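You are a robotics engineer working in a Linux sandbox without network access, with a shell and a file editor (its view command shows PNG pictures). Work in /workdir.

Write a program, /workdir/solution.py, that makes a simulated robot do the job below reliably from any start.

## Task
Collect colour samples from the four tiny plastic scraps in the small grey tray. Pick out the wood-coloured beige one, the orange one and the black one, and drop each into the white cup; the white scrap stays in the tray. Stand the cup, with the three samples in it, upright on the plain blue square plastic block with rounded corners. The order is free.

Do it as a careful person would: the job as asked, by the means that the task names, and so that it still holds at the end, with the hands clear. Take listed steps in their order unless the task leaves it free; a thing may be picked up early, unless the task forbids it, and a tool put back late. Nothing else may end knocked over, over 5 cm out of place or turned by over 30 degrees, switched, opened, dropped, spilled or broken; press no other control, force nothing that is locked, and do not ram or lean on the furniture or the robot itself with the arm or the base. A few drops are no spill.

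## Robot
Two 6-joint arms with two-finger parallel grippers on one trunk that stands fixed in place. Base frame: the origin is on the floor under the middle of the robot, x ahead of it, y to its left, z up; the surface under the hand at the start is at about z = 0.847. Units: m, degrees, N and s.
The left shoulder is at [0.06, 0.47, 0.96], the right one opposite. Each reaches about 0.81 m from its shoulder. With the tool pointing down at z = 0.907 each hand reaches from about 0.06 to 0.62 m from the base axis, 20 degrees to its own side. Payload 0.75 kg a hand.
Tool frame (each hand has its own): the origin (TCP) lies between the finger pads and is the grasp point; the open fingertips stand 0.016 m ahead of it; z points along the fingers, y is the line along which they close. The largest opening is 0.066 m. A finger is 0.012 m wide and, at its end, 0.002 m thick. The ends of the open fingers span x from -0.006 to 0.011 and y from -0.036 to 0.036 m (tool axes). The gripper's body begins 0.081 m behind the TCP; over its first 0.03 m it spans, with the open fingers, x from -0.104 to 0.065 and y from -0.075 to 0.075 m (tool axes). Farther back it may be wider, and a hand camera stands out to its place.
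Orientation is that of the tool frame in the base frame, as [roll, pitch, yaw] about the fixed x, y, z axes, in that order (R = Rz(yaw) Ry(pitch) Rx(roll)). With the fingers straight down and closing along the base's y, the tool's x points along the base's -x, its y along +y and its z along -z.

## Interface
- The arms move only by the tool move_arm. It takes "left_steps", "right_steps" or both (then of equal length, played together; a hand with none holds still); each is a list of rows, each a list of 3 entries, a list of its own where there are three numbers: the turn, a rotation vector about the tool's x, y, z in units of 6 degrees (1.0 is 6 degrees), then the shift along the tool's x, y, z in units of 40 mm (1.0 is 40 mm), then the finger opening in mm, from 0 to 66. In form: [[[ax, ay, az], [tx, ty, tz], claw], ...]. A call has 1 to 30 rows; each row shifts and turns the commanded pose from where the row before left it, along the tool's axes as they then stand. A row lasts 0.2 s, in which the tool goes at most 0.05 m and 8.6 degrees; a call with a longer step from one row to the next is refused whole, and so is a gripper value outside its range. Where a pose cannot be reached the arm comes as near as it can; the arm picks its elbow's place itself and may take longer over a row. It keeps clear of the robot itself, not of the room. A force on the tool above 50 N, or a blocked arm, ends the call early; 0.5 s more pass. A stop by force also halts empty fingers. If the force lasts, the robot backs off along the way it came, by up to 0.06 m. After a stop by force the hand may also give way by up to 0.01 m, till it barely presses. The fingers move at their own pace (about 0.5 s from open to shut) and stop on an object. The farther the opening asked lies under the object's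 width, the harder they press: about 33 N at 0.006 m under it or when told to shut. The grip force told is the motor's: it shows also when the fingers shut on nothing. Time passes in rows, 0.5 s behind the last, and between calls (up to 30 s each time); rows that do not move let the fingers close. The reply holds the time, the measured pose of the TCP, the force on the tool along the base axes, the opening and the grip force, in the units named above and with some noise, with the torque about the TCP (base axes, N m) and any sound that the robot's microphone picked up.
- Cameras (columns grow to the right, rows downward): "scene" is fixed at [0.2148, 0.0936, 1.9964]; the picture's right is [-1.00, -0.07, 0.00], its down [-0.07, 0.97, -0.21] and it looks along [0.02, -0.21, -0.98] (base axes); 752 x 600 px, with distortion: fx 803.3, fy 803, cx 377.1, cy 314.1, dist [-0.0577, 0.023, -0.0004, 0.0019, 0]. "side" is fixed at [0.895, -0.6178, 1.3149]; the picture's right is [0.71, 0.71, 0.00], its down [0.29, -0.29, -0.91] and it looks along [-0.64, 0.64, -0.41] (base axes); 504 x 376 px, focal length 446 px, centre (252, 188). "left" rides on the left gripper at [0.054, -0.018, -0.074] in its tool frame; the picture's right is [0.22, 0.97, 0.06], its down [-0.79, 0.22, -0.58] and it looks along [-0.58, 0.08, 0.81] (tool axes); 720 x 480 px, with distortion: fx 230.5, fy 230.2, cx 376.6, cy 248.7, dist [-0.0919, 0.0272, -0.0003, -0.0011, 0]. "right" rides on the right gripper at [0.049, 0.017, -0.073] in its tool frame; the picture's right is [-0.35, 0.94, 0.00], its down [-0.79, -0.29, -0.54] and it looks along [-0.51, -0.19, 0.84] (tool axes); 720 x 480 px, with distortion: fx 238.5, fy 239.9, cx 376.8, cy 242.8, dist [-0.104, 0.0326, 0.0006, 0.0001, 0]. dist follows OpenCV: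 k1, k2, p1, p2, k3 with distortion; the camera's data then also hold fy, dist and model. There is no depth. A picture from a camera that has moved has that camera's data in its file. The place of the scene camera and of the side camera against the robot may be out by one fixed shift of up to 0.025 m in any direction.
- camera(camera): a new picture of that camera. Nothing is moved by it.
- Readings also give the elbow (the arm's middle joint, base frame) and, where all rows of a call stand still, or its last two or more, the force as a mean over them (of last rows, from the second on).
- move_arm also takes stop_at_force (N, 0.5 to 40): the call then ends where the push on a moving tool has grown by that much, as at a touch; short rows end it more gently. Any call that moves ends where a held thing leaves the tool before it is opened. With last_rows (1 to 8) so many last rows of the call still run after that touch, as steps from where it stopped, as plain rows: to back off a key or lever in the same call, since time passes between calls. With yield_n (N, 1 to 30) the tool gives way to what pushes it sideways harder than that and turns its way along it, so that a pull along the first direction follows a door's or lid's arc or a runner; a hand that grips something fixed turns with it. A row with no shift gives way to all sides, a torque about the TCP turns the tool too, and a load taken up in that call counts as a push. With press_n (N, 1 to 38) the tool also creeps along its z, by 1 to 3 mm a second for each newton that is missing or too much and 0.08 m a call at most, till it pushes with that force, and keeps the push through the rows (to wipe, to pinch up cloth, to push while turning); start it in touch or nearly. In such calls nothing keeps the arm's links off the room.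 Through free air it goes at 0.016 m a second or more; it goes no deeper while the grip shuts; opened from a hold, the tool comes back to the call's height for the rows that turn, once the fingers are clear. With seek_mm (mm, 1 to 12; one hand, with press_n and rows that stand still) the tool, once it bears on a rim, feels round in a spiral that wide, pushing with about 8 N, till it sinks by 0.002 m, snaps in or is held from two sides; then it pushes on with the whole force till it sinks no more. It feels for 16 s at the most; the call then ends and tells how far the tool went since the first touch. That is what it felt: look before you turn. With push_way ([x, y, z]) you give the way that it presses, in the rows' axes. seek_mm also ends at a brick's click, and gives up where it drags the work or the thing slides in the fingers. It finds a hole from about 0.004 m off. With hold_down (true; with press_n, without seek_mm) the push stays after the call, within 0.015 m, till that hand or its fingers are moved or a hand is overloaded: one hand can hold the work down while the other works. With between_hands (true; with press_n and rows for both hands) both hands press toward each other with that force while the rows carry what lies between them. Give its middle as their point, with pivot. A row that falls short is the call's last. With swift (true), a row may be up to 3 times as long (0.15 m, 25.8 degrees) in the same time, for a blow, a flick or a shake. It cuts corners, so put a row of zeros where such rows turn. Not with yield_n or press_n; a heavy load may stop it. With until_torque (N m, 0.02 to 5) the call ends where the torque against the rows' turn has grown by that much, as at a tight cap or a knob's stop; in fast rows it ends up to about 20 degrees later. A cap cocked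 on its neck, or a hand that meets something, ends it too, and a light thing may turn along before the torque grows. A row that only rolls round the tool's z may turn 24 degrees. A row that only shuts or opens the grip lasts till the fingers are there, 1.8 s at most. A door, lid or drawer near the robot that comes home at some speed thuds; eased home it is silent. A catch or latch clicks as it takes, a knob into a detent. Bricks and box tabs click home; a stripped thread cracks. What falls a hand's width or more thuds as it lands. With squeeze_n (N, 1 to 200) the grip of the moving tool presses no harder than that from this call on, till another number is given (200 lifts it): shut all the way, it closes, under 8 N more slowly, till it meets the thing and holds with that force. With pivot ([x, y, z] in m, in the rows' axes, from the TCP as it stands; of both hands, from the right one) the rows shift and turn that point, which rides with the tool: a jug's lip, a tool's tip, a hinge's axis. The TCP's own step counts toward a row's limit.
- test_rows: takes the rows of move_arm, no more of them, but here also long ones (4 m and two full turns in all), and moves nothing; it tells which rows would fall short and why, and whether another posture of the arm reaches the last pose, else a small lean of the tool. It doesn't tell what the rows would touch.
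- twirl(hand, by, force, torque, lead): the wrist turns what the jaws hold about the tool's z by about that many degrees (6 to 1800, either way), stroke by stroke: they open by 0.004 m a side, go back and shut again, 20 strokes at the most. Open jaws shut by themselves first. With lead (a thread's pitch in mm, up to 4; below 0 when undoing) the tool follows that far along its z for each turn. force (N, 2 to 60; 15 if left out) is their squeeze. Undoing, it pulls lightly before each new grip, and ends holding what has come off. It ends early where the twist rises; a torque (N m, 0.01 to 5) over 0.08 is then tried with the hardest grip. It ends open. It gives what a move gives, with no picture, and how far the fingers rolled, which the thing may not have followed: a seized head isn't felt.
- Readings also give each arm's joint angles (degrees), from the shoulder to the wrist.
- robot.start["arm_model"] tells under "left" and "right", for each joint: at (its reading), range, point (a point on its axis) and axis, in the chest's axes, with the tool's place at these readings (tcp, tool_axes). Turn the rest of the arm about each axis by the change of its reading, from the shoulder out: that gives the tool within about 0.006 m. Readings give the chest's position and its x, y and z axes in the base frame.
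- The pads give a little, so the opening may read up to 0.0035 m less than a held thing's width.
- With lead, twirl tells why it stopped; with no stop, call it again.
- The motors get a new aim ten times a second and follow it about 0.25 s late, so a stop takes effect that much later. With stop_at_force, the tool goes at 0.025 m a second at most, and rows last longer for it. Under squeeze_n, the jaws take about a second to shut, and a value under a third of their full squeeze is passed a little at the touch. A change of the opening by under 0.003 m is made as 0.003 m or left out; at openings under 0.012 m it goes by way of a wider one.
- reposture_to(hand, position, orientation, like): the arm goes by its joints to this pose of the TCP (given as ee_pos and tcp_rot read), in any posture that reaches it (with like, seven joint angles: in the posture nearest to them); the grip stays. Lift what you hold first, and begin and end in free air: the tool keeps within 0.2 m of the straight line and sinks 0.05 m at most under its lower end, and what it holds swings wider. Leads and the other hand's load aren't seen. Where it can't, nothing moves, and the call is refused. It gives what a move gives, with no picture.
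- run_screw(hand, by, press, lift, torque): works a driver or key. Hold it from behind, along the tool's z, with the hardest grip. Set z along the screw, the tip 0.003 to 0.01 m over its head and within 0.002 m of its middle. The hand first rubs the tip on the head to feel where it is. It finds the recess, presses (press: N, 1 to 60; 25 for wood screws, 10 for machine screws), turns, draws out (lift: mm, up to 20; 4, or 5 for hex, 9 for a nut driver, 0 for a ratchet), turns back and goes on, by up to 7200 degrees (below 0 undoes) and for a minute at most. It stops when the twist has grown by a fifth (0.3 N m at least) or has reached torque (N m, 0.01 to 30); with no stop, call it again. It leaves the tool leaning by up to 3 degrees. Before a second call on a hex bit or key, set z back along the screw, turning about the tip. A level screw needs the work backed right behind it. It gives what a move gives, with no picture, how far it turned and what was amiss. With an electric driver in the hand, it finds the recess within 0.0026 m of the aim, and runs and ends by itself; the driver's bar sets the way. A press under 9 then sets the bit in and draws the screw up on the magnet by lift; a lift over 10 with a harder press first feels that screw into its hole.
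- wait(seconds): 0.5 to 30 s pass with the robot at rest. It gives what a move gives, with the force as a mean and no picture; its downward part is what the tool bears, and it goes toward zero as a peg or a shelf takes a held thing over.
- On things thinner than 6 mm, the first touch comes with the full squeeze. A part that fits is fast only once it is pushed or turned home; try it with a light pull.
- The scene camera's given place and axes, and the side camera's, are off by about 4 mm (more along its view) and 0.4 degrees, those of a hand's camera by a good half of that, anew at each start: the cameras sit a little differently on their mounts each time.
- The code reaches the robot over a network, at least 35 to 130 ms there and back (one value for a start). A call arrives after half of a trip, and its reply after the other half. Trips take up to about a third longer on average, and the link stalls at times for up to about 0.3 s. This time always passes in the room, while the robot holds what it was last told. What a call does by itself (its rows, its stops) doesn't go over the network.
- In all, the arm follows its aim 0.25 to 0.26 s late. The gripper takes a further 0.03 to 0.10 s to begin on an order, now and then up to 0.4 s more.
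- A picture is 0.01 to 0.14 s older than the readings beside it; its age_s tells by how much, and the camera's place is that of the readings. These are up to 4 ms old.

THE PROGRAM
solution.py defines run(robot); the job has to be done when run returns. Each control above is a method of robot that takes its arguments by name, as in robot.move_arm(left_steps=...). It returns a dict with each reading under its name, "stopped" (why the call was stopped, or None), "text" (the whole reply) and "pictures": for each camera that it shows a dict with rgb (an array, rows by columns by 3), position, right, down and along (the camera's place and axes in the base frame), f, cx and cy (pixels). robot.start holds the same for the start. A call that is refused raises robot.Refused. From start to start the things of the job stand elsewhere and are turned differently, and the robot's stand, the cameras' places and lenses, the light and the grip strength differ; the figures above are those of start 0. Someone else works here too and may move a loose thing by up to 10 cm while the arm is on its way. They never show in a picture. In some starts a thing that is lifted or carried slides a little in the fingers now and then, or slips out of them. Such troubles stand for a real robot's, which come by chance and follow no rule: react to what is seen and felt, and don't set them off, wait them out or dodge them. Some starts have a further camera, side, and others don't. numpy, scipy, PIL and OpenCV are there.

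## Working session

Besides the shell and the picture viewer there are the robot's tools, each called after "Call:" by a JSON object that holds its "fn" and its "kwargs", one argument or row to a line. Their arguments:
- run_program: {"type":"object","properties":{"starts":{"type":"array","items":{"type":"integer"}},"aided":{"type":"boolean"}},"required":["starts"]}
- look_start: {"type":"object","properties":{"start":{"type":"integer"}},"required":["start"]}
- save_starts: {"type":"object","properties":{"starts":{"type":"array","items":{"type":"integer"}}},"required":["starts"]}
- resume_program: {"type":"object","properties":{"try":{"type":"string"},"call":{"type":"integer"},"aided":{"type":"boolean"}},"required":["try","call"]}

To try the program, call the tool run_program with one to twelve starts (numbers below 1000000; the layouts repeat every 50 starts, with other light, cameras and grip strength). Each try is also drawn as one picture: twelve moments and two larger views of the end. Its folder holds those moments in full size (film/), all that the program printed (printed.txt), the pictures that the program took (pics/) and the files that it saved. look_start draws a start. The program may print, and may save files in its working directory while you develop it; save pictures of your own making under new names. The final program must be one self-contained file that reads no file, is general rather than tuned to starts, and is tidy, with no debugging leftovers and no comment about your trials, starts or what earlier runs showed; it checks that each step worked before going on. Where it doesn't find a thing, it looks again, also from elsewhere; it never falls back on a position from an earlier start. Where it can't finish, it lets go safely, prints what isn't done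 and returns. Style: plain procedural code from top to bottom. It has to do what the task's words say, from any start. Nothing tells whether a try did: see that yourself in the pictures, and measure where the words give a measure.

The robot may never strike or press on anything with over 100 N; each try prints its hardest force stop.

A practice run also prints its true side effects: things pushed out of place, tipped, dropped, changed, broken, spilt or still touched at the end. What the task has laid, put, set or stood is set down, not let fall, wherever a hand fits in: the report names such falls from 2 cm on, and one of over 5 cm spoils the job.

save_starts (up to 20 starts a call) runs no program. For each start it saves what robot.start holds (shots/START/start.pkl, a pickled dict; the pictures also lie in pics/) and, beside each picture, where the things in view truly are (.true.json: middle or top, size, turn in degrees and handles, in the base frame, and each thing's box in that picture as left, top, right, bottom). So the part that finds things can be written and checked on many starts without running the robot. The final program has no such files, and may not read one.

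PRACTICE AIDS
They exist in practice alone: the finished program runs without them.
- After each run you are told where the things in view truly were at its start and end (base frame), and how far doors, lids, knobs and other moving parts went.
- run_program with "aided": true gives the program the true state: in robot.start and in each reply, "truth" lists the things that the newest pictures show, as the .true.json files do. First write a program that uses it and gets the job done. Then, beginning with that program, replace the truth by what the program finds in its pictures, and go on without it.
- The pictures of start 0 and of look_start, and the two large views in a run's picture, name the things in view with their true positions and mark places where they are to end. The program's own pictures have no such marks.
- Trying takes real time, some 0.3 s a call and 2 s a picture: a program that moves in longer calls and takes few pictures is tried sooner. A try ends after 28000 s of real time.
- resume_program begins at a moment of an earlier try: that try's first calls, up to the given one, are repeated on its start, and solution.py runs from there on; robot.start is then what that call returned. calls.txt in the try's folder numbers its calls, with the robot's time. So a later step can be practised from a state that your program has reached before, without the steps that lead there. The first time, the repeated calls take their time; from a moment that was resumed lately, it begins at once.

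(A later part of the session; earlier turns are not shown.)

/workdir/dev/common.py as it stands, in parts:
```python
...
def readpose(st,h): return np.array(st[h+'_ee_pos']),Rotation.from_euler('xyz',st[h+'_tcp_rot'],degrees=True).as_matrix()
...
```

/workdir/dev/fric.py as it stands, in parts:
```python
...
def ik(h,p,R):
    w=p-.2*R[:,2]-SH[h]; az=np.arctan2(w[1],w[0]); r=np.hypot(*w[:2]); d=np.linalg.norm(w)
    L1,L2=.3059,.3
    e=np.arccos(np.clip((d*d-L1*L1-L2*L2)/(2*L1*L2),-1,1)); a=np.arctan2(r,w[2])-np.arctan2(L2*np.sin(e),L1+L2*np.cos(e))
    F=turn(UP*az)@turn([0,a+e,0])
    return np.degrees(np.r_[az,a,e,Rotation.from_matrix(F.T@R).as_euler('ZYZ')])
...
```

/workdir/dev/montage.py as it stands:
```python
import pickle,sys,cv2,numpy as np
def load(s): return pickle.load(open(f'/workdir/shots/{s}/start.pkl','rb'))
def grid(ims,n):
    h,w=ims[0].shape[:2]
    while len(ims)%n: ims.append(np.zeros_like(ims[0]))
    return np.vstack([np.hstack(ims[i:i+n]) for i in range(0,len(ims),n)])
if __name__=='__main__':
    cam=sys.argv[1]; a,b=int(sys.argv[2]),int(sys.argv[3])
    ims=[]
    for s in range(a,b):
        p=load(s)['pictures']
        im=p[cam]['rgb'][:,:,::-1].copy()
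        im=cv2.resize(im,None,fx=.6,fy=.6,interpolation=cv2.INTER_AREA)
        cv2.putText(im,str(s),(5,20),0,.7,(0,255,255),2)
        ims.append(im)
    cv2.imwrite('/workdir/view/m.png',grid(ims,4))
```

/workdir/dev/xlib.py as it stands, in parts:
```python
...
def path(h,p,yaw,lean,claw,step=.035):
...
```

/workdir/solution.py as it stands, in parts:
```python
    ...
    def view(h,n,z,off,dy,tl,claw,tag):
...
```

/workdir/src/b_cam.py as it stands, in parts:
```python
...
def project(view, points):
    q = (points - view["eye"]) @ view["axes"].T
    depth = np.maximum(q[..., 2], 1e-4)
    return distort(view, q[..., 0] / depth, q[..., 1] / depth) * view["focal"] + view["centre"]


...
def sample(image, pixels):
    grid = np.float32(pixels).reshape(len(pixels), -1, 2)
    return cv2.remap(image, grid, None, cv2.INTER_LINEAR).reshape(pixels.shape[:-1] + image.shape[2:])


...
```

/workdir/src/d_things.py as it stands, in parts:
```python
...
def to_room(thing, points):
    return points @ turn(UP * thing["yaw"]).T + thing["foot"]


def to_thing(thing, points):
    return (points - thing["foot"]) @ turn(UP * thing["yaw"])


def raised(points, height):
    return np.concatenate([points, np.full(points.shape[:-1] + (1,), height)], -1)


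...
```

View /workdir/view/m.png

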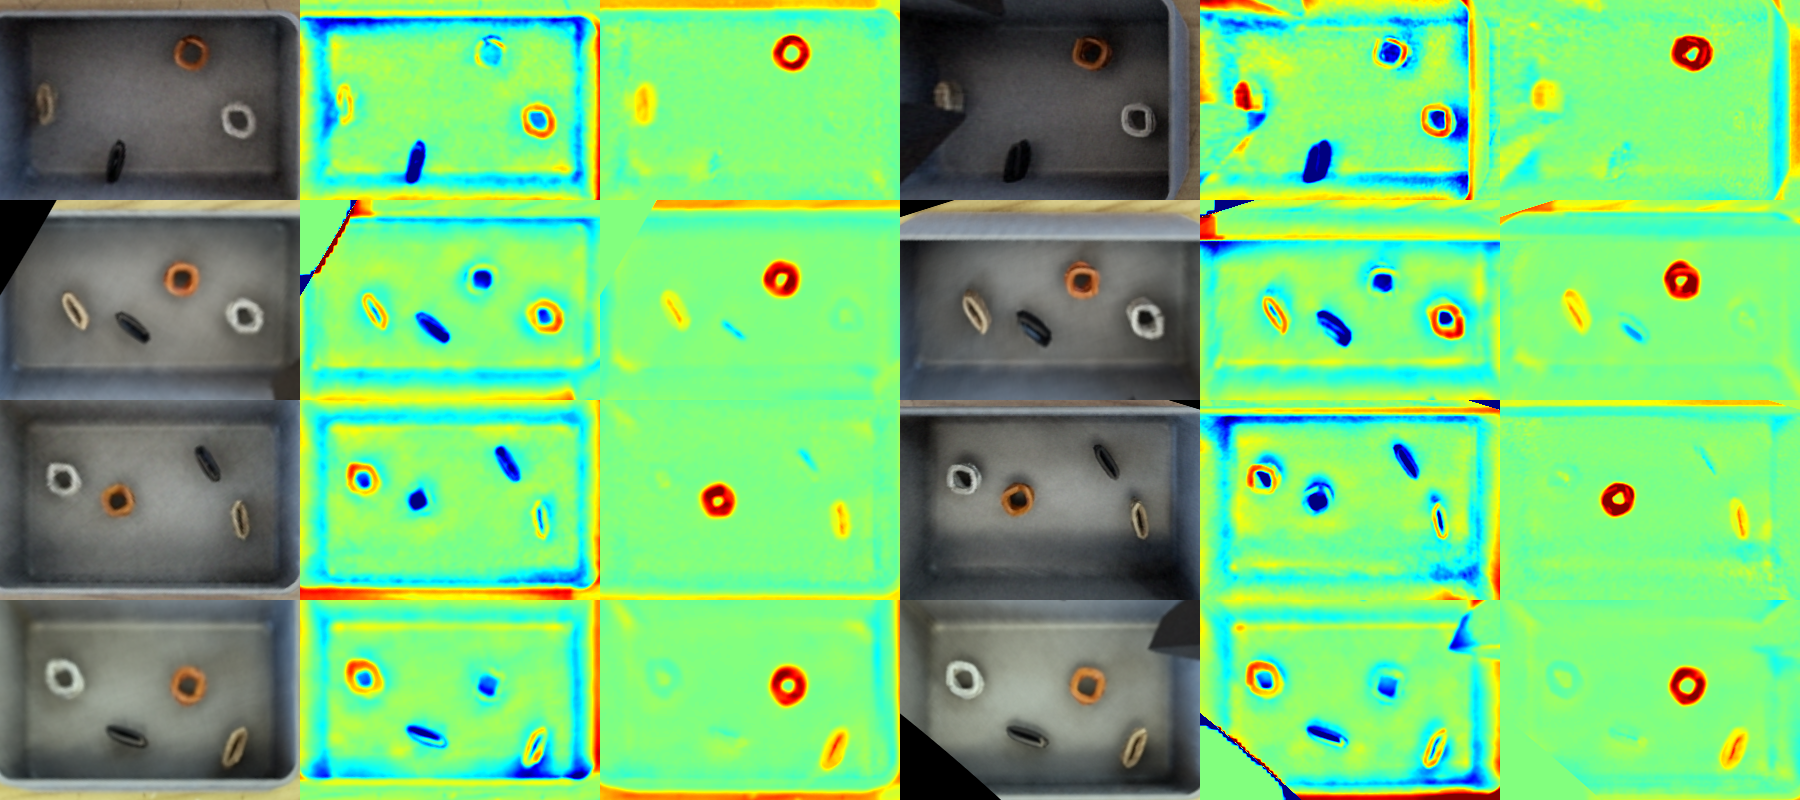

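View /workdir/start0/pics/000_scene.png

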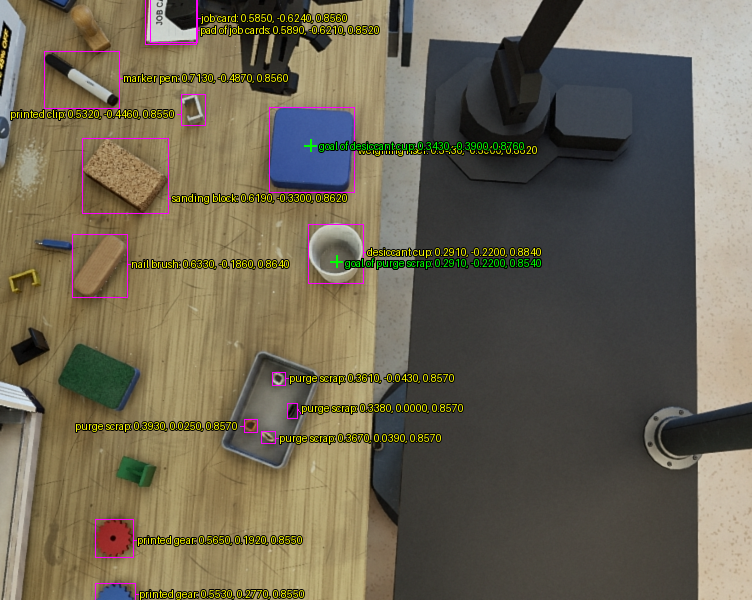

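```bash
cd /workdir && cat > src/f_scraps.py <<'EOF'


# ---------------------------------------------------------------- scraps

WALL = 0.003
SCRAP_RADIUS = 0.0085
SCRAP_HEIGHT = 0.012


def edge_distance(thing, flat):
    """How far points, in a thing's own frame, lie outside the outline of its top."""
    radius = SHAPES[thing["kind"]]["corner"] * thing["size"][1]
    over = np.abs(flat[..., :2]) - (thing["size"][:2] - radius)
    return np.linalg.norm(np.maximum(over, 0), axis=-1) + np.minimum(over.max(-1), 0) - radius


def running_median(image, shown, rows, columns):
    """The median of the shown cells at the given offsets from each cell."""
    pad = max(np.abs(rows).max(), np.abs(columns).max())
    padded = np.pad(np.where(shown, image, np.inf), pad, constant_values=np.inf)
    stack = np.sort([padded[pad + i:pad + i + image.shape[0], pad + j:pad + j + image.shape[1]]
                     for i in rows for j in columns], axis=0)
    middle = np.take_along_axis(stack, np.isfinite(stack).sum(0)[None] // 2, 0)[0]
    return np.where(shown, middle, image)


def standing_out(image, shown):
    """By how much each cell lies above and below its surroundings; long bands don't count."""
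    wide, long = np.arange(-15, 16, 3), np.arange(-28, 29, 2)
    grounds = [running_median(image, shown, *offsets) for offsets in ((wide, wide), (long, [0]), ([0], long))]
    return image - np.max(grounds, 0), np.min(grounds, 0) - image


def ramp(values, low, high):
    return np.clip((values - low) / (high - low), 0, 1)


def find_scraps(view, holder):
    """The scraps that show in the tray or the cup, by colour, in its own frame."""
    axes = [np.arange(-half, half, 0.001) for half in holder["size"][:2]]
    grid = np.stack(np.meshgrid(*axes, indexing="ij"), -1)
    middle = FLOOR + SCRAP_HEIGHT / 2
    pixels = project(view, to_room(holder, raised(grid, middle)))
    eye = to_thing(holder, view["eye"])
    slant = (eye[:2] - grid) / (eye[2] - middle)
    shown = ((sample(view["free"], pixels) > 0.999) & (edge_distance(holder, grid) < -0.001)
             & (edge_distance(holder, grid + slant * (holder["size"][2] - middle)) < -WALL - 0.001))
    tone = sample(view["tone"], pixels)
    light, dark = standing_out(tone[..., 0], shown)
    warm = standing_out(tone[..., 1], shown)[0]
    signs = {"orange": ramp(warm, 0.55, 0.8), "beige": ramp(warm, 0.1, 0.25),
             "white": ramp(light, 0.15, 0.35), "black": ramp(dark, 0.3, 0.6)}
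    found = {}
    for colour, sign in signs.items():
        sign = sign * shown
        centre = grid.reshape(-1, 2)[ndimage.gaussian_filter(sign, 5, mode="constant").argmax()]
        for _ in range(3):
            weight = sign * (np.linalg.norm(grid - centre, axis=-1) < 0.013) + 1e-9
            centre = np.tensordot(weight, grid, 2) / weight.sum()
        smear = SCRAP_HEIGHT * (eye[:2] - centre) / (eye[2] - middle)
        spread = np.cov(grid.reshape(-1, 2).T, aweights=weight.ravel()) - np.outer(smear, smear) / 12
        found[colour] = {"at": np.r_[centre, middle], "area": weight.sum(), "spread": spread, "sign": sign}
        if weight.sum() > 40:
            shown = shown & (np.linalg.norm(grid - centre, axis=-1) > 0.012 + np.linalg.norm(smear) / 2)
    return found
EOF
cat > dev/scr1.py <<'EOF'
from common import *
ims=[]
D=pickle.load(open('/tmp/trayviews.pkl','rb'))
for s,v,t,rgb,tt,sc in D:
    t0=time.time(); F=find_scraps(v,t); dt=time.time()-t0
    if np.cos(tt['yaw']-t['yaw'])<0: tt['yaw']+=np.pi
    tr=to_thing(tt,np.array([q['centre'] for q in sc]))
    line=f'{s} {dt:.2f} '
    for c,f in F.items():
        d=tr[:,:2]-f['at'][:2]; k=np.linalg.norm(d,axis=1).argmin(); w,V=np.linalg.eigh(f['spread'])
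        line+='| %s a%3.0f e%5.1f %5.1f %4.1fx%4.1f %4.0f '%(c[:3],f['area'],*(d[k]*1e3),*(4e3*np.sqrt(np.abs(w))),(np.degrees(np.arctan2(V[1,1],V[0,1])+tt['yaw'])-sc[k]['yaw'])%180)
    print(line)
    axes = [np.arange(-half, half, 0.001) for half in t["size"][:2]]
    g = np.stack(np.meshgrid(*axes, indexing="ij"), -1)
    a=sample(rgb,project(v,to_room(t,raised(g,.010))))[:,:,::-1]
    col={'orange':(0,120,255),'beige':(0,255,0),'white':(255,255,255),'black':(255,0,255)}
    b=np.uint8(np.clip(sum(F[c]['sign'][...,None]*col[c] for c in F),0,255))
    ims.append(cv2.resize(np.hstack([a,b]),(300,230)))
cv2.imwrite('/workdir/view/m.png',grid(ims,6))
EOF
python3 dev/scr1.py
```

```text
1 0.04 | ora a135 e -0.2   0.4 18.4x19.7   39 | bei a145 e  1.0  -0.7  9.6x19.1   48 | whi a103 e -0.2  -1.3 18.2x20.4   20 | bla a136 e -0.3   0.3  7.8x22.1   49 
1 0.03 | ora a156 e  0.4  -0.1 17.6x19.8   31 | bei a145 e  1.6   0.1  8.0x21.9   48 | whi a140 e  0.3  -0.9 17.6x22.3   39 | bla a145 e -0.1   1.6  7.7x23.8   49 
1 0.03 | ora a163 e -0.1   0.3 18.4x19.2   23 | bei a 99 e  2.5  -1.6  3.9x17.9   41 | whi a 93 e  0.2  -2.0 17.5x21.1   27 | bla a170 e -0.9   0.5  8.6x21.7   50 
1 0.03 | ora a210 e -0.6   0.4 17.4x19.8  171 | bei a 89 e  0.0   5.2  4.7x11.1   46 | whi a 69 e  2.2  -1.6 15.7x20.0   43 | bla a217 e -1.7   0.9  9.6x21.9   52 
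1 0.03 | ora a206 e -0.6  -0.3 17.2x19.2    5 | bei a 82 e  1.2  -3.1  5.6x19.8   47 | whi a 53 e  0.9  -0.1 16.9x21.2    0 | bla a207 e -2.4   0.8 13.5x18.5   52 
1 0.03 | ora a156 e -0.3  -2.7 13.9x19.7  137 | bei a 35 e  0.2  -3.5  7.3x11.5   68 | whi a 90 e -1.1  -0.1 14.3x23.0   16 | bla a 37 e -1.3   5.8  6.0x 6.6   99 
5 0.03 | ora a146 e -0.3   1.5 15.5x18.3   26 | bei a112 e  0.1   1.1  8.3x21.2   45 | whi a 91 e  0.3   1.5 16.6x21.8   31 | bla a122 e  0.7   1.4  7.5x21.0   47 
5 0.03 | ora a143 e -0.4  -0.7 15.9x17.3   33 | bei a151 e -0.4   0.3  8.9x21.2   48 | whi a 94 e  1.1  -1.2 17.4x20.4   43 | bla a145 e -0.8   0.5  7.6x21.5   50 
5 0.03 | ora a160 e -0.1  -0.1 15.2x18.7   25 | bei a165 e -0.5   1.1  8.9x21.9   47 | whi a135 e -0.4  -1.5 17.7x19.8   17 | bla a150 e -0.5   1.6  7.0x23.1   49 
5 0.03 | ora a167 e -0.2  -0.1 16.4x19.3   86 | bei a 84 e  0.6   0.2  6.4x18.9   51 | whi a 82 e -0.3  -0.2 17.3x19.9   24 | bla a134 e -0.7  -1.3  8.0x22.2   48 
5 0.03 | ora a  0 e -7.6  15.2 98.1x170.9    6 | bei a 70 e -1.8  -3.2  6.8x15.0   63 | whi a 59 e -2.3  -5.1  7.6x15.8  172 | bla a119 e  1.3  -1.6  7.1x20.8   46 
5 0.03 | ora a156 e  0.3  -0.2 17.2x18.1   61 | bei a158 e -1.0   0.1  9.6x20.0   47 | whi a120 e  0.8  -1.0 17.4x21.6   40 | bla a160 e -0.8   0.2  8.4x21.0   47 
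7 0.03 | ora a138 e  0.1   0.2 14.6x16.5  175 | bei a118 e -0.5   0.7  8.9x18.5   49 | whi a 79 e -1.0   1.0 15.4x22.1   30 | bla a109 e  0.3   0.2  6.8x20.0   46 
7 0.03 | ora a141 e  0.5  -0.1 15.5x17.0    2 | bei a143 e  0.5   0.3  9.6x19.0   46 | whi a 99 e -0.6   0.1 16.9x20.4   38 | bla a114 e  1.3  -0.3  6.6x20.3   45 
7 0.03 | ora a161 e -1.0   1.7 14.5x17.3   55 | bei a111 e -0.8   1.9  8.0x18.2   47 | whi a 42 e  1.2   4.1  8.4x19.6    8 | bla a129 e -0.3   2.5  8.0x20.0   46 
7 0.03 | ora a113 e -3.4   4.6 10.1x17.2  135 | bei a127 e -1.1   2.3  8.1x19.4   48 | whi a 39 e -2.9   3.0  6.1x22.5   35 | bla a148 e -1.4   3.2  9.2x19.6   48 
7 0.03 | ora a163 e  0.2   0.9 16.0x17.5   63 | bei a116 e  0.3   1.1  8.1x19.1   45 | whi a 64 e -0.5   0.9 14.9x21.2   23 | bla a114 e  1.3   2.3  7.6x19.7   45 
7 0.03 | ora a171 e -0.4   0.9 16.3x17.8   80 | bei a100 e -0.4   1.2  7.6x20.0   47 | whi a 75 e  0.5   1.1 15.8x19.2   37 | bla a114 e  0.3   2.5  7.8x19.8   46 
8 0.03 | ora a167 e  0.7   1.4 17.0x19.3   49 | bei a167 e -1.0   1.3 10.3x21.9   51 | whi a 85 e  1.0   4.1 13.4x23.1   16 | bla a 77 e  1.5   1.7  6.9x20.4   48 
8 0.03 | ora a182 e  0.7   1.9 17.9x20.0   71 | bei a176 e -1.0   1.8 10.5x21.6   52 | whi a100 e  1.2   4.4 15.6x22.2   14 | bla a105 e  1.6   1.1  8.3x22.5   47 
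8 0.03 | ora a  0 e 20.0  -5.9 105.1x153.5  164 | bei a230 e -1.7   0.5 12.0x22.4   56 | whi a 90 e -0.7   2.9 17.0x21.9   19 | bla a 51 e  1.1   1.1  6.5x20.1   41 
8 0.03 | ora a161 e  1.1   1.2 18.2x19.6   57 | bei a182 e -0.6   1.0 10.7x21.6   48 | whi a 70 e  2.2   3.7 14.8x20.7  174 | bla a 60 e  1.6   1.6  4.5x19.6   41 
8 0.03 | ora a207 e  0.5   1.4 18.4x20.5  125 | bei a218 e -1.2   1.5 10.9x22.8   50 | whi a 92 e -0.2   4.2 16.3x21.6   28 | bla a 80 e  1.2   1.0  8.2x21.9   43 
8 0.03 | ora a181 e  0.4   0.3 16.7x18.2   72 | bei a 26 e  2.4  -6.8  6.3x11.3   14 | whi a 22 e -1.9   1.9 14.7x20.9    4 | bla a 93 e  0.3   0.7  6.5x25.0   49 
```

View /workdir/view/m.png

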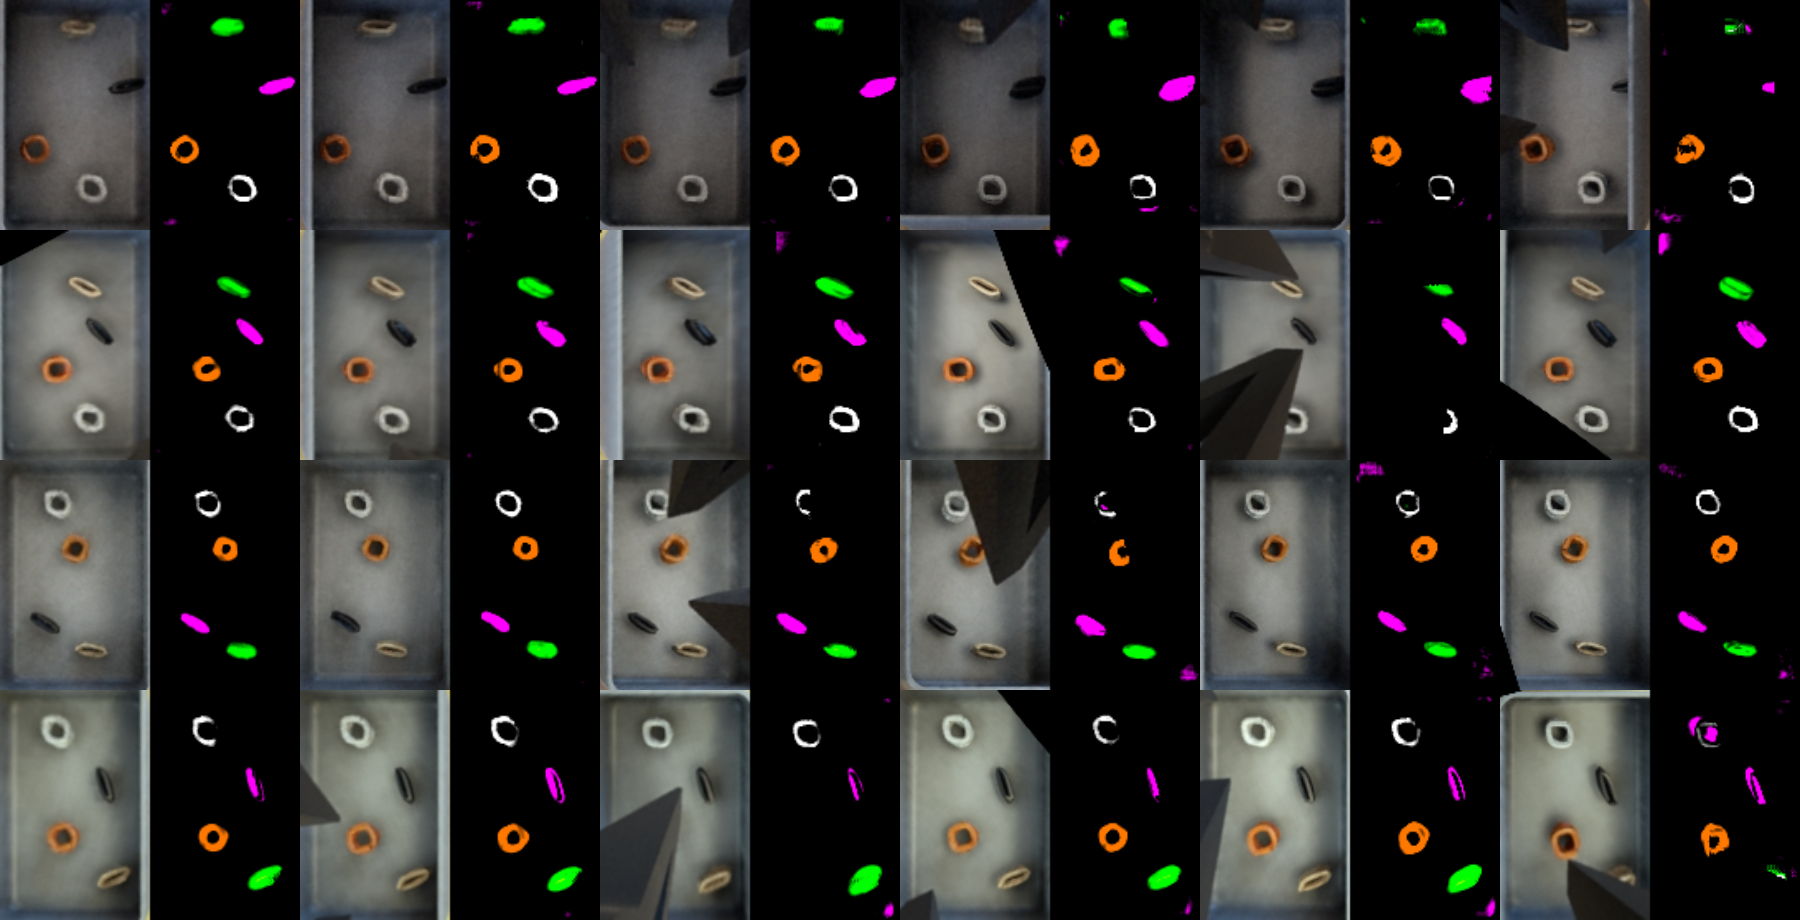

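```bash
cd /workdir && python3 dev/fric.py; python3 - <<'EOF'
import sys; sys.path.insert(0,'dev')
from common import *
from fric import ik
np.set_printoptions(precision=2)
st=load(1); print(json.dumps(st['arm_model']['left']))
L=pickle.load(open('runs/006_start5/log.pkl','rb')); prev={}
for r in L:
    if 'cmd' not in r: continue
    h,p,R=r['cmd']; P,Rm=readpose(r,h); qc=ik(h,p,R); qm=ik(h,P,Rm)
    if h in prev: print(h[0],r['tag'][:4].ljust(4),np.round(qm-prev[h],1),qm-qc,np.round((P-p)*1e3,1),r[h+'_contact_force'])
    prev[h]=qm
print(qm, r[h+'_joint angles'] if h+'_joint angles' in r else '', [x for x in L if 'cmd' in x][-1]['text'])
EOF
```

```text
j0 +1 r>0.00 [-0.42 -0.1   0.15]  [-0.19 -0.09  0.07]  [-0.1  -0.06 -0.02] 
j0 -1 r>0.00 [0.04 0.21 0.31]  [-0.09  0.18  0.28]  [0.03 0.14 0.18] 
j1 +1 r>0.00 [-0.72 -0.59 -0.43]  [-1.01 -0.49  0.14]  [-0.55  0.14  0.83] 
j1 -1 r>0.00 [0.9  1.47 1.88]  [0.97 1.76 2.43]  [1.25 1.58 1.64] 
j2 +1 r>0.00 [-0.86 -0.45 -0.17]  [-1.02 -0.45  0.14]  [-1.83 -0.94 -0.15] 
j2 -1 r>0.00 [0.2  0.7  0.94]  [0.17 0.6  1.53]  [-1.25  0.42  0.73] 
j3 +1 r>0.00 [-0.6  -0.52  0.11]  [-0.63 -0.33  0.29]  [-0.41 -0.02  0.23] 
j3 -1 r>0.00 [-0.19  0.02  0.76]  [-0.21 -0.05  0.51]  [-0.18  0.1   0.41] 
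j4 +1 r>0.00 [-0.56 -0.45 -0.19]  [-0.79 -0.31  0.12]  [-0.67 -0.16  0.47] 
j4 -1 r>0.00 [-0.04  0.27  0.46]  [-0.14  0.34  0.79]  [-0.09  0.85  1.37] 
j5 +1 r>0.00 [-0.51 -0.3   0.01]  [-0.39 -0.15  0.14]  [-0.49 -0.19  0.15] 
j5 -1 r>0.00 [0.03 0.41 0.62]  [0.09 0.36 0.51]  [-0.11  0.02  0.15] 
[[ -5.44  -2.17  -0.12   1.95   4.08]
 [ -4.97  -2.43   0.15   1.99   5.8 ]
 [-19.8  -16.    -3.     3.08   7.3 ]]
[[ -2.34  -1.04   0.42   2.11   3.14]
 [ -2.57  -1.72  -0.13   2.39   3.3 ]
 [-17.9  -12.1   -0.7    7.7    9.4 ]]
{"at": [61.64, 31.71, 0.0, 32.62, 0.0, 116.54, 61.55], "range": [[-175.0, 175.0], [-104.0, 70.0], [0.0, 0.0], [2.0, 178.0], [-175.0, 175.0], [-105.0, 126.0], [-175.0, 175.0]], "point": [[0.06, 0.47, -0.0481], [0.06, 0.47, 0.0], [0.06, 0.47, 0.0], [0.159, 0.2866, 0.2239], [0.2446, 0.128, 0.3105], [0.2874, 0.0487, 0.3539], [0.2867, 0.0501, 0.2491]], "axis": [[0.0, 0.0, -1.0], [0.88, 0.475, 0.0], [0.0, 0.0, 0.0], [0.88, 0.475, 0.0], [-0.4281, 0.7931, -0.4332], [0.88, 0.475, 0.0], [0.0073, -0.0134, 0.9999]], "slides": [false, false, false, false, false, false, false], "tcp": [0.286, 0.0514, 0.1541], "tool_axes": [[-1.0, 0.0008, 0.0065], [0.0009, 0.9999, 0.0134], [-0.0065, 0.0134, -0.9999]]}
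l over [ 15.3  44.4 -44.8  -0.2  -0.5   0.3] [ 0.07 -1.04  1.58 -0.1  -0.85  0.51] [-1.9  2.5  0.5] [-14.3, 15.4, -8.9]
l down [-0.   0.3  2.9 -0.  -3.3 -0. ] [ 0.02 -0.44  0.15 -0.1  -0.12  0.47] [-0.5  0.3  2.9] [2.5, -3.2, 6.3]
l over [ -0.5   2.   -1.2  -2.9  -0.3 -42.1] [ 0.32 -0.74  0.6  -0.11  0.11  0.55] [-0.1  3.8  3.3] [-9.7, 12.4, -2.4]
l down [-0.1  0.4  4.  -0.  -5.1 -0.1] [ 0.26 -0.6  -0.55 -0.15  0.39  0.17] [1.7 0.7 8.1] [1.6, -1.8, 6.3]
l up   [-0.3  0.1 -3.6  0.   4.2 -0.3] [ 0.01 -0.33  1.04 -0.11 -0.77  0.18] [-1.   0.7 -2.6] [-10.3, 13.0, -7.1]
l over [ -2.1 -11.2  20.7   4.5 -24.1  -1.3] [-0.    1.57 -0.27 -0.33  0.42  0.08] [ -0.4  -1.1 -12.2] [13.6, -15.5, 2.1]
l down [-0.  -0.1  5.3  0.1 -6.7 -0. ] [-0.02 -0.02 -0.35 -0.35  0.61  0.33] [-1.2 -0.4  1.7] [4.2, -6.6, 4.9]
l up   [ 0.   0.  -4.6 -0.   6.3 -0. ] [ 0.01  1.49  0.43 -0.24  0.    0.03] [ -1.1   0.4 -15.4] [0.3, -0.2, -8.4]
l over [  5.4  13.6 -25.4 -12.5  28.7 144.1] [-0.14 -0.91  1.06  0.01 -0.65 -0.17] [-2.2  0.5  2.4] [-15.9, 17.0, -6.7]
l down [  0.    0.6   9.5  -0.1 -10.    2.1] [-0.12 -1.14  0.61 -0.03 -0.14 -0.08] [-2.1  0.5  6.8] [0.5, -1.9, 5.4]
l up   [ 0.   0.  -8.6 -0.   9.5 -1.6] [-0.1  -0.29  1.97 -0.07 -1.17  0.36] [-2.7  1.1 -7.6] [-7.4, 8.2, -6.7]
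l over [-5.  -9.3 16.1 24.1 -6.6 -5.2] [ 0.29  1.88 -0.74 -0.54  0.44  0.15] [  1.8  -1.4 -11.4] [13.1, -15.8, 3.6]
l down [ -0.   -0.2  10.    0.7 -11.8  -2.9] [ 0.25 -0.98 -0.03 -0.26  0.29  0.11] [0.5 1.3 7.7] [1.9, -0.4, 5.2]
l up   [-0.1  0.  -8.8 -0.2 10.9  2.5] [ 0.14  1.73  0.4  -0.03 -0.45 -0.3 ] [  1.3  -0.  -15.7] [0.3, 0.2, -8.0]
l over [   1.2    0.1   -4.4   -5.4    2.3 -211.1] [ 0.01 -0.48  0.19 -0.21  0.04  0.47] [-1.3  0.5  2.8] [-10.7, 11.0, -4.2]
l down [  0.    1.9   9.1  -0.  -11.3  -1.8] [ 0.02 -0.91 -0.45 -0.44  0.59  0.42] [-0.7 -1.1  9.4] [0.5, -1.3, 5.8]
l up   [-0.   0.1 -8.2  0.1 10.4  1.3] [ 0.01  1.48  1.05 -0.08 -0.89 -0.12] [ -0.3  -0.  -17.4] [1.1, 0.3, -7.5]
l over [ -5.7  17.5 -35.5 -10.2 -13.9 117.7] [ 0.15  0.2  -1.11 -0.02  1.27 -0.4 ] [0.5 2.  3.2] [-13.7, 21.2, -6.4]
l down [-0.1 -0.1  5.3 -0.1 -4.8  0.4] [ 0.09  1.23 -1.8  -0.02  1.33 -0.19] [ 1.5 -0.7 -3.5] [9.7, -15.4, 5.8]
l over [ 0.3  4.3 -9.1  7.4 12.7 47.3] [-0.05  0.08 -0.73 -0.58  0.4  -0.2 ] [-1.8 -1.7  3.1] [-18.1, 25.5, -9.1]
l down [-0.  -0.1  7.5  0.2 -5.9 -0.2] [-0.07  1.59 -1.83 -0.52  1.4   0.33] [-1.4 -2.  -7.3] [11.6, -18.1, 5.5]
l up   [ -0.3 -29.5  39.7   0.8  -9.7  -1.6] [ 0.18  2.43 -1.75 -0.33  0.8   0.4 ] [  4.1  -5.  -11. ] [11.5, -16.5, 3.9]
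l park [ -7.6 -34.5  23.9  -6.4  28.6 -46.3] [ 0.61  0.73 -0.48  0.1  -0.46  0.71] [ 4.8 -2.9 -0.8] [7.0, -11.6, 4.6]
r over [-19.1  58.5 -69.1   5.5   2.   13.2] [-0.15 -0.85  0.18  0.06 -0.02 -0.2 ] [-0.1 -1.8  7.3] [-20.5, -20.4, -12.6]
r down [-0.  -0.2  5.4  0.  -4.3 -0.1] [-0.17  0.74 -1.56  0.13  1.    0.19] [ 1.7 -0.   1.2] [12.0, 12.4, 8.1]
r over [ 6.1 -0.3  1.  -6.5  3.2 21.6] [-0.19 -0.54 -0.26  0.39 -0.6  -0.05] [1.8 1.5 6.6] [2.6, 2.3, 5.2]
r down [ 0.  -0.4  5.3  0.  -3.8  0.2] [-0.16 -0.08 -0.3   0.4   0.06  0.07] [0.5 0.4 2.3] [6.7, 8.7, 6.2]
r up   [ 0.   0.3 -3.7 -0.   3.5  0. ] [-0.15 -0.56  1.06  0.37 -0.68  0.23] [-0.5 -0.8 -0.3] [-15.9, -20.1, -9.6]
r over [-3.3 -3.2  8.7  1.6 -6.2 49.1] [-0.03  1.81 -0.15  0.19 -0.14 -0.58] [  1.1   1.7 -16. ] [19.5, 22.9, 5.7]
r down [ 0.  -0.9  8.2 -0.1 -7.6  0.4] [ 0.01  1.08  0.35  0.1  -0.22 -0.15] [ -0.7  -0.2 -11.9] [16.0, 16.9, 3.2]
r up   [ 0.   0.2 -6.5  0.   6.8  0.1] [ 0.02  1.13  1.53  0.14 -0.94 -0.03] [ -1.1  -0.3 -18.6] [-1.9, -2.4, -7.5]
r over [-11.5  -6.1   3.3  -2.9   8.8 -88.8] [ 0.09  1.91 -0.72  0.76  0.21  0.49] [  0.9   4.9 -12.6] [11.5, 11.1, -0.5]
r down [-0.  -0.7  4.5 -0.  -3.5 -0.2] [ 0.05  1.54 -0.57  0.71  0.71  0.08] [ -1.2   2.8 -10.1] [20.3, 15.5, 5.3]
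r over [ -3.2  -7.7  13.9   3.5  -6.7 -12.3] [-0.06  1.56 -0.66  0.48  0.34  0.43] [ 1.4  2.3 -8.8] [17.4, 11.2, 3.8]
r down [-0.2 -0.4  3.7  0.2 -3.9 -0.3] [-0.23  0.74 -0.13  0.65  0.06  0.11] [ 0.3  0.7 -5.1] [13.3, 9.8, 4.4]
[ 33.06  31.51  67.14   0.95  83.74 -17.24]  t: 63.1
left_ee_pos: [0.1742, 0.238, 1.0891]
left_tcp_rot: [179.9, 0.0, 115.0]
left_contact_force: [7.0, -10.9, 4.5]
left_torque: [-0.34, -0.21, -0.03]
left_gripper_width: 0.0
left_gripper_force: 25.4
left_joint angles: [63.9, -18.8, 0.0, 103.9, -0.1, 94.9, -1.2]
left_elbow: [0.042, 0.5062, 1.2629]
right_ee_pos: [0.4338, -0.2228, 0.9759]
right_tcp_rot: [178.4, -2.0, -129.8]
right_contact_force: [13.3, 9.8, 4.4]
right_torque: [-0.33, 0.24, -0.02]
right_gripper_width: 0.026
right_gripper_force: 0.0
right_joint angles: [33.1, 20.3, 0.0, 78.3, 0.9, 83.8, -17.3]
right_elbow: [0.1941, -0.3829, 1.2211]
right joints allow a turn about the tool's z of: [190.0, -150.0]
chest position: [0.0, 0.0001, 0.9601]
chest axes: [[1.0, 0.0, 0.0], [0.0, 1.0, 0.0], [0.0, 0.0, 1.0]]
```

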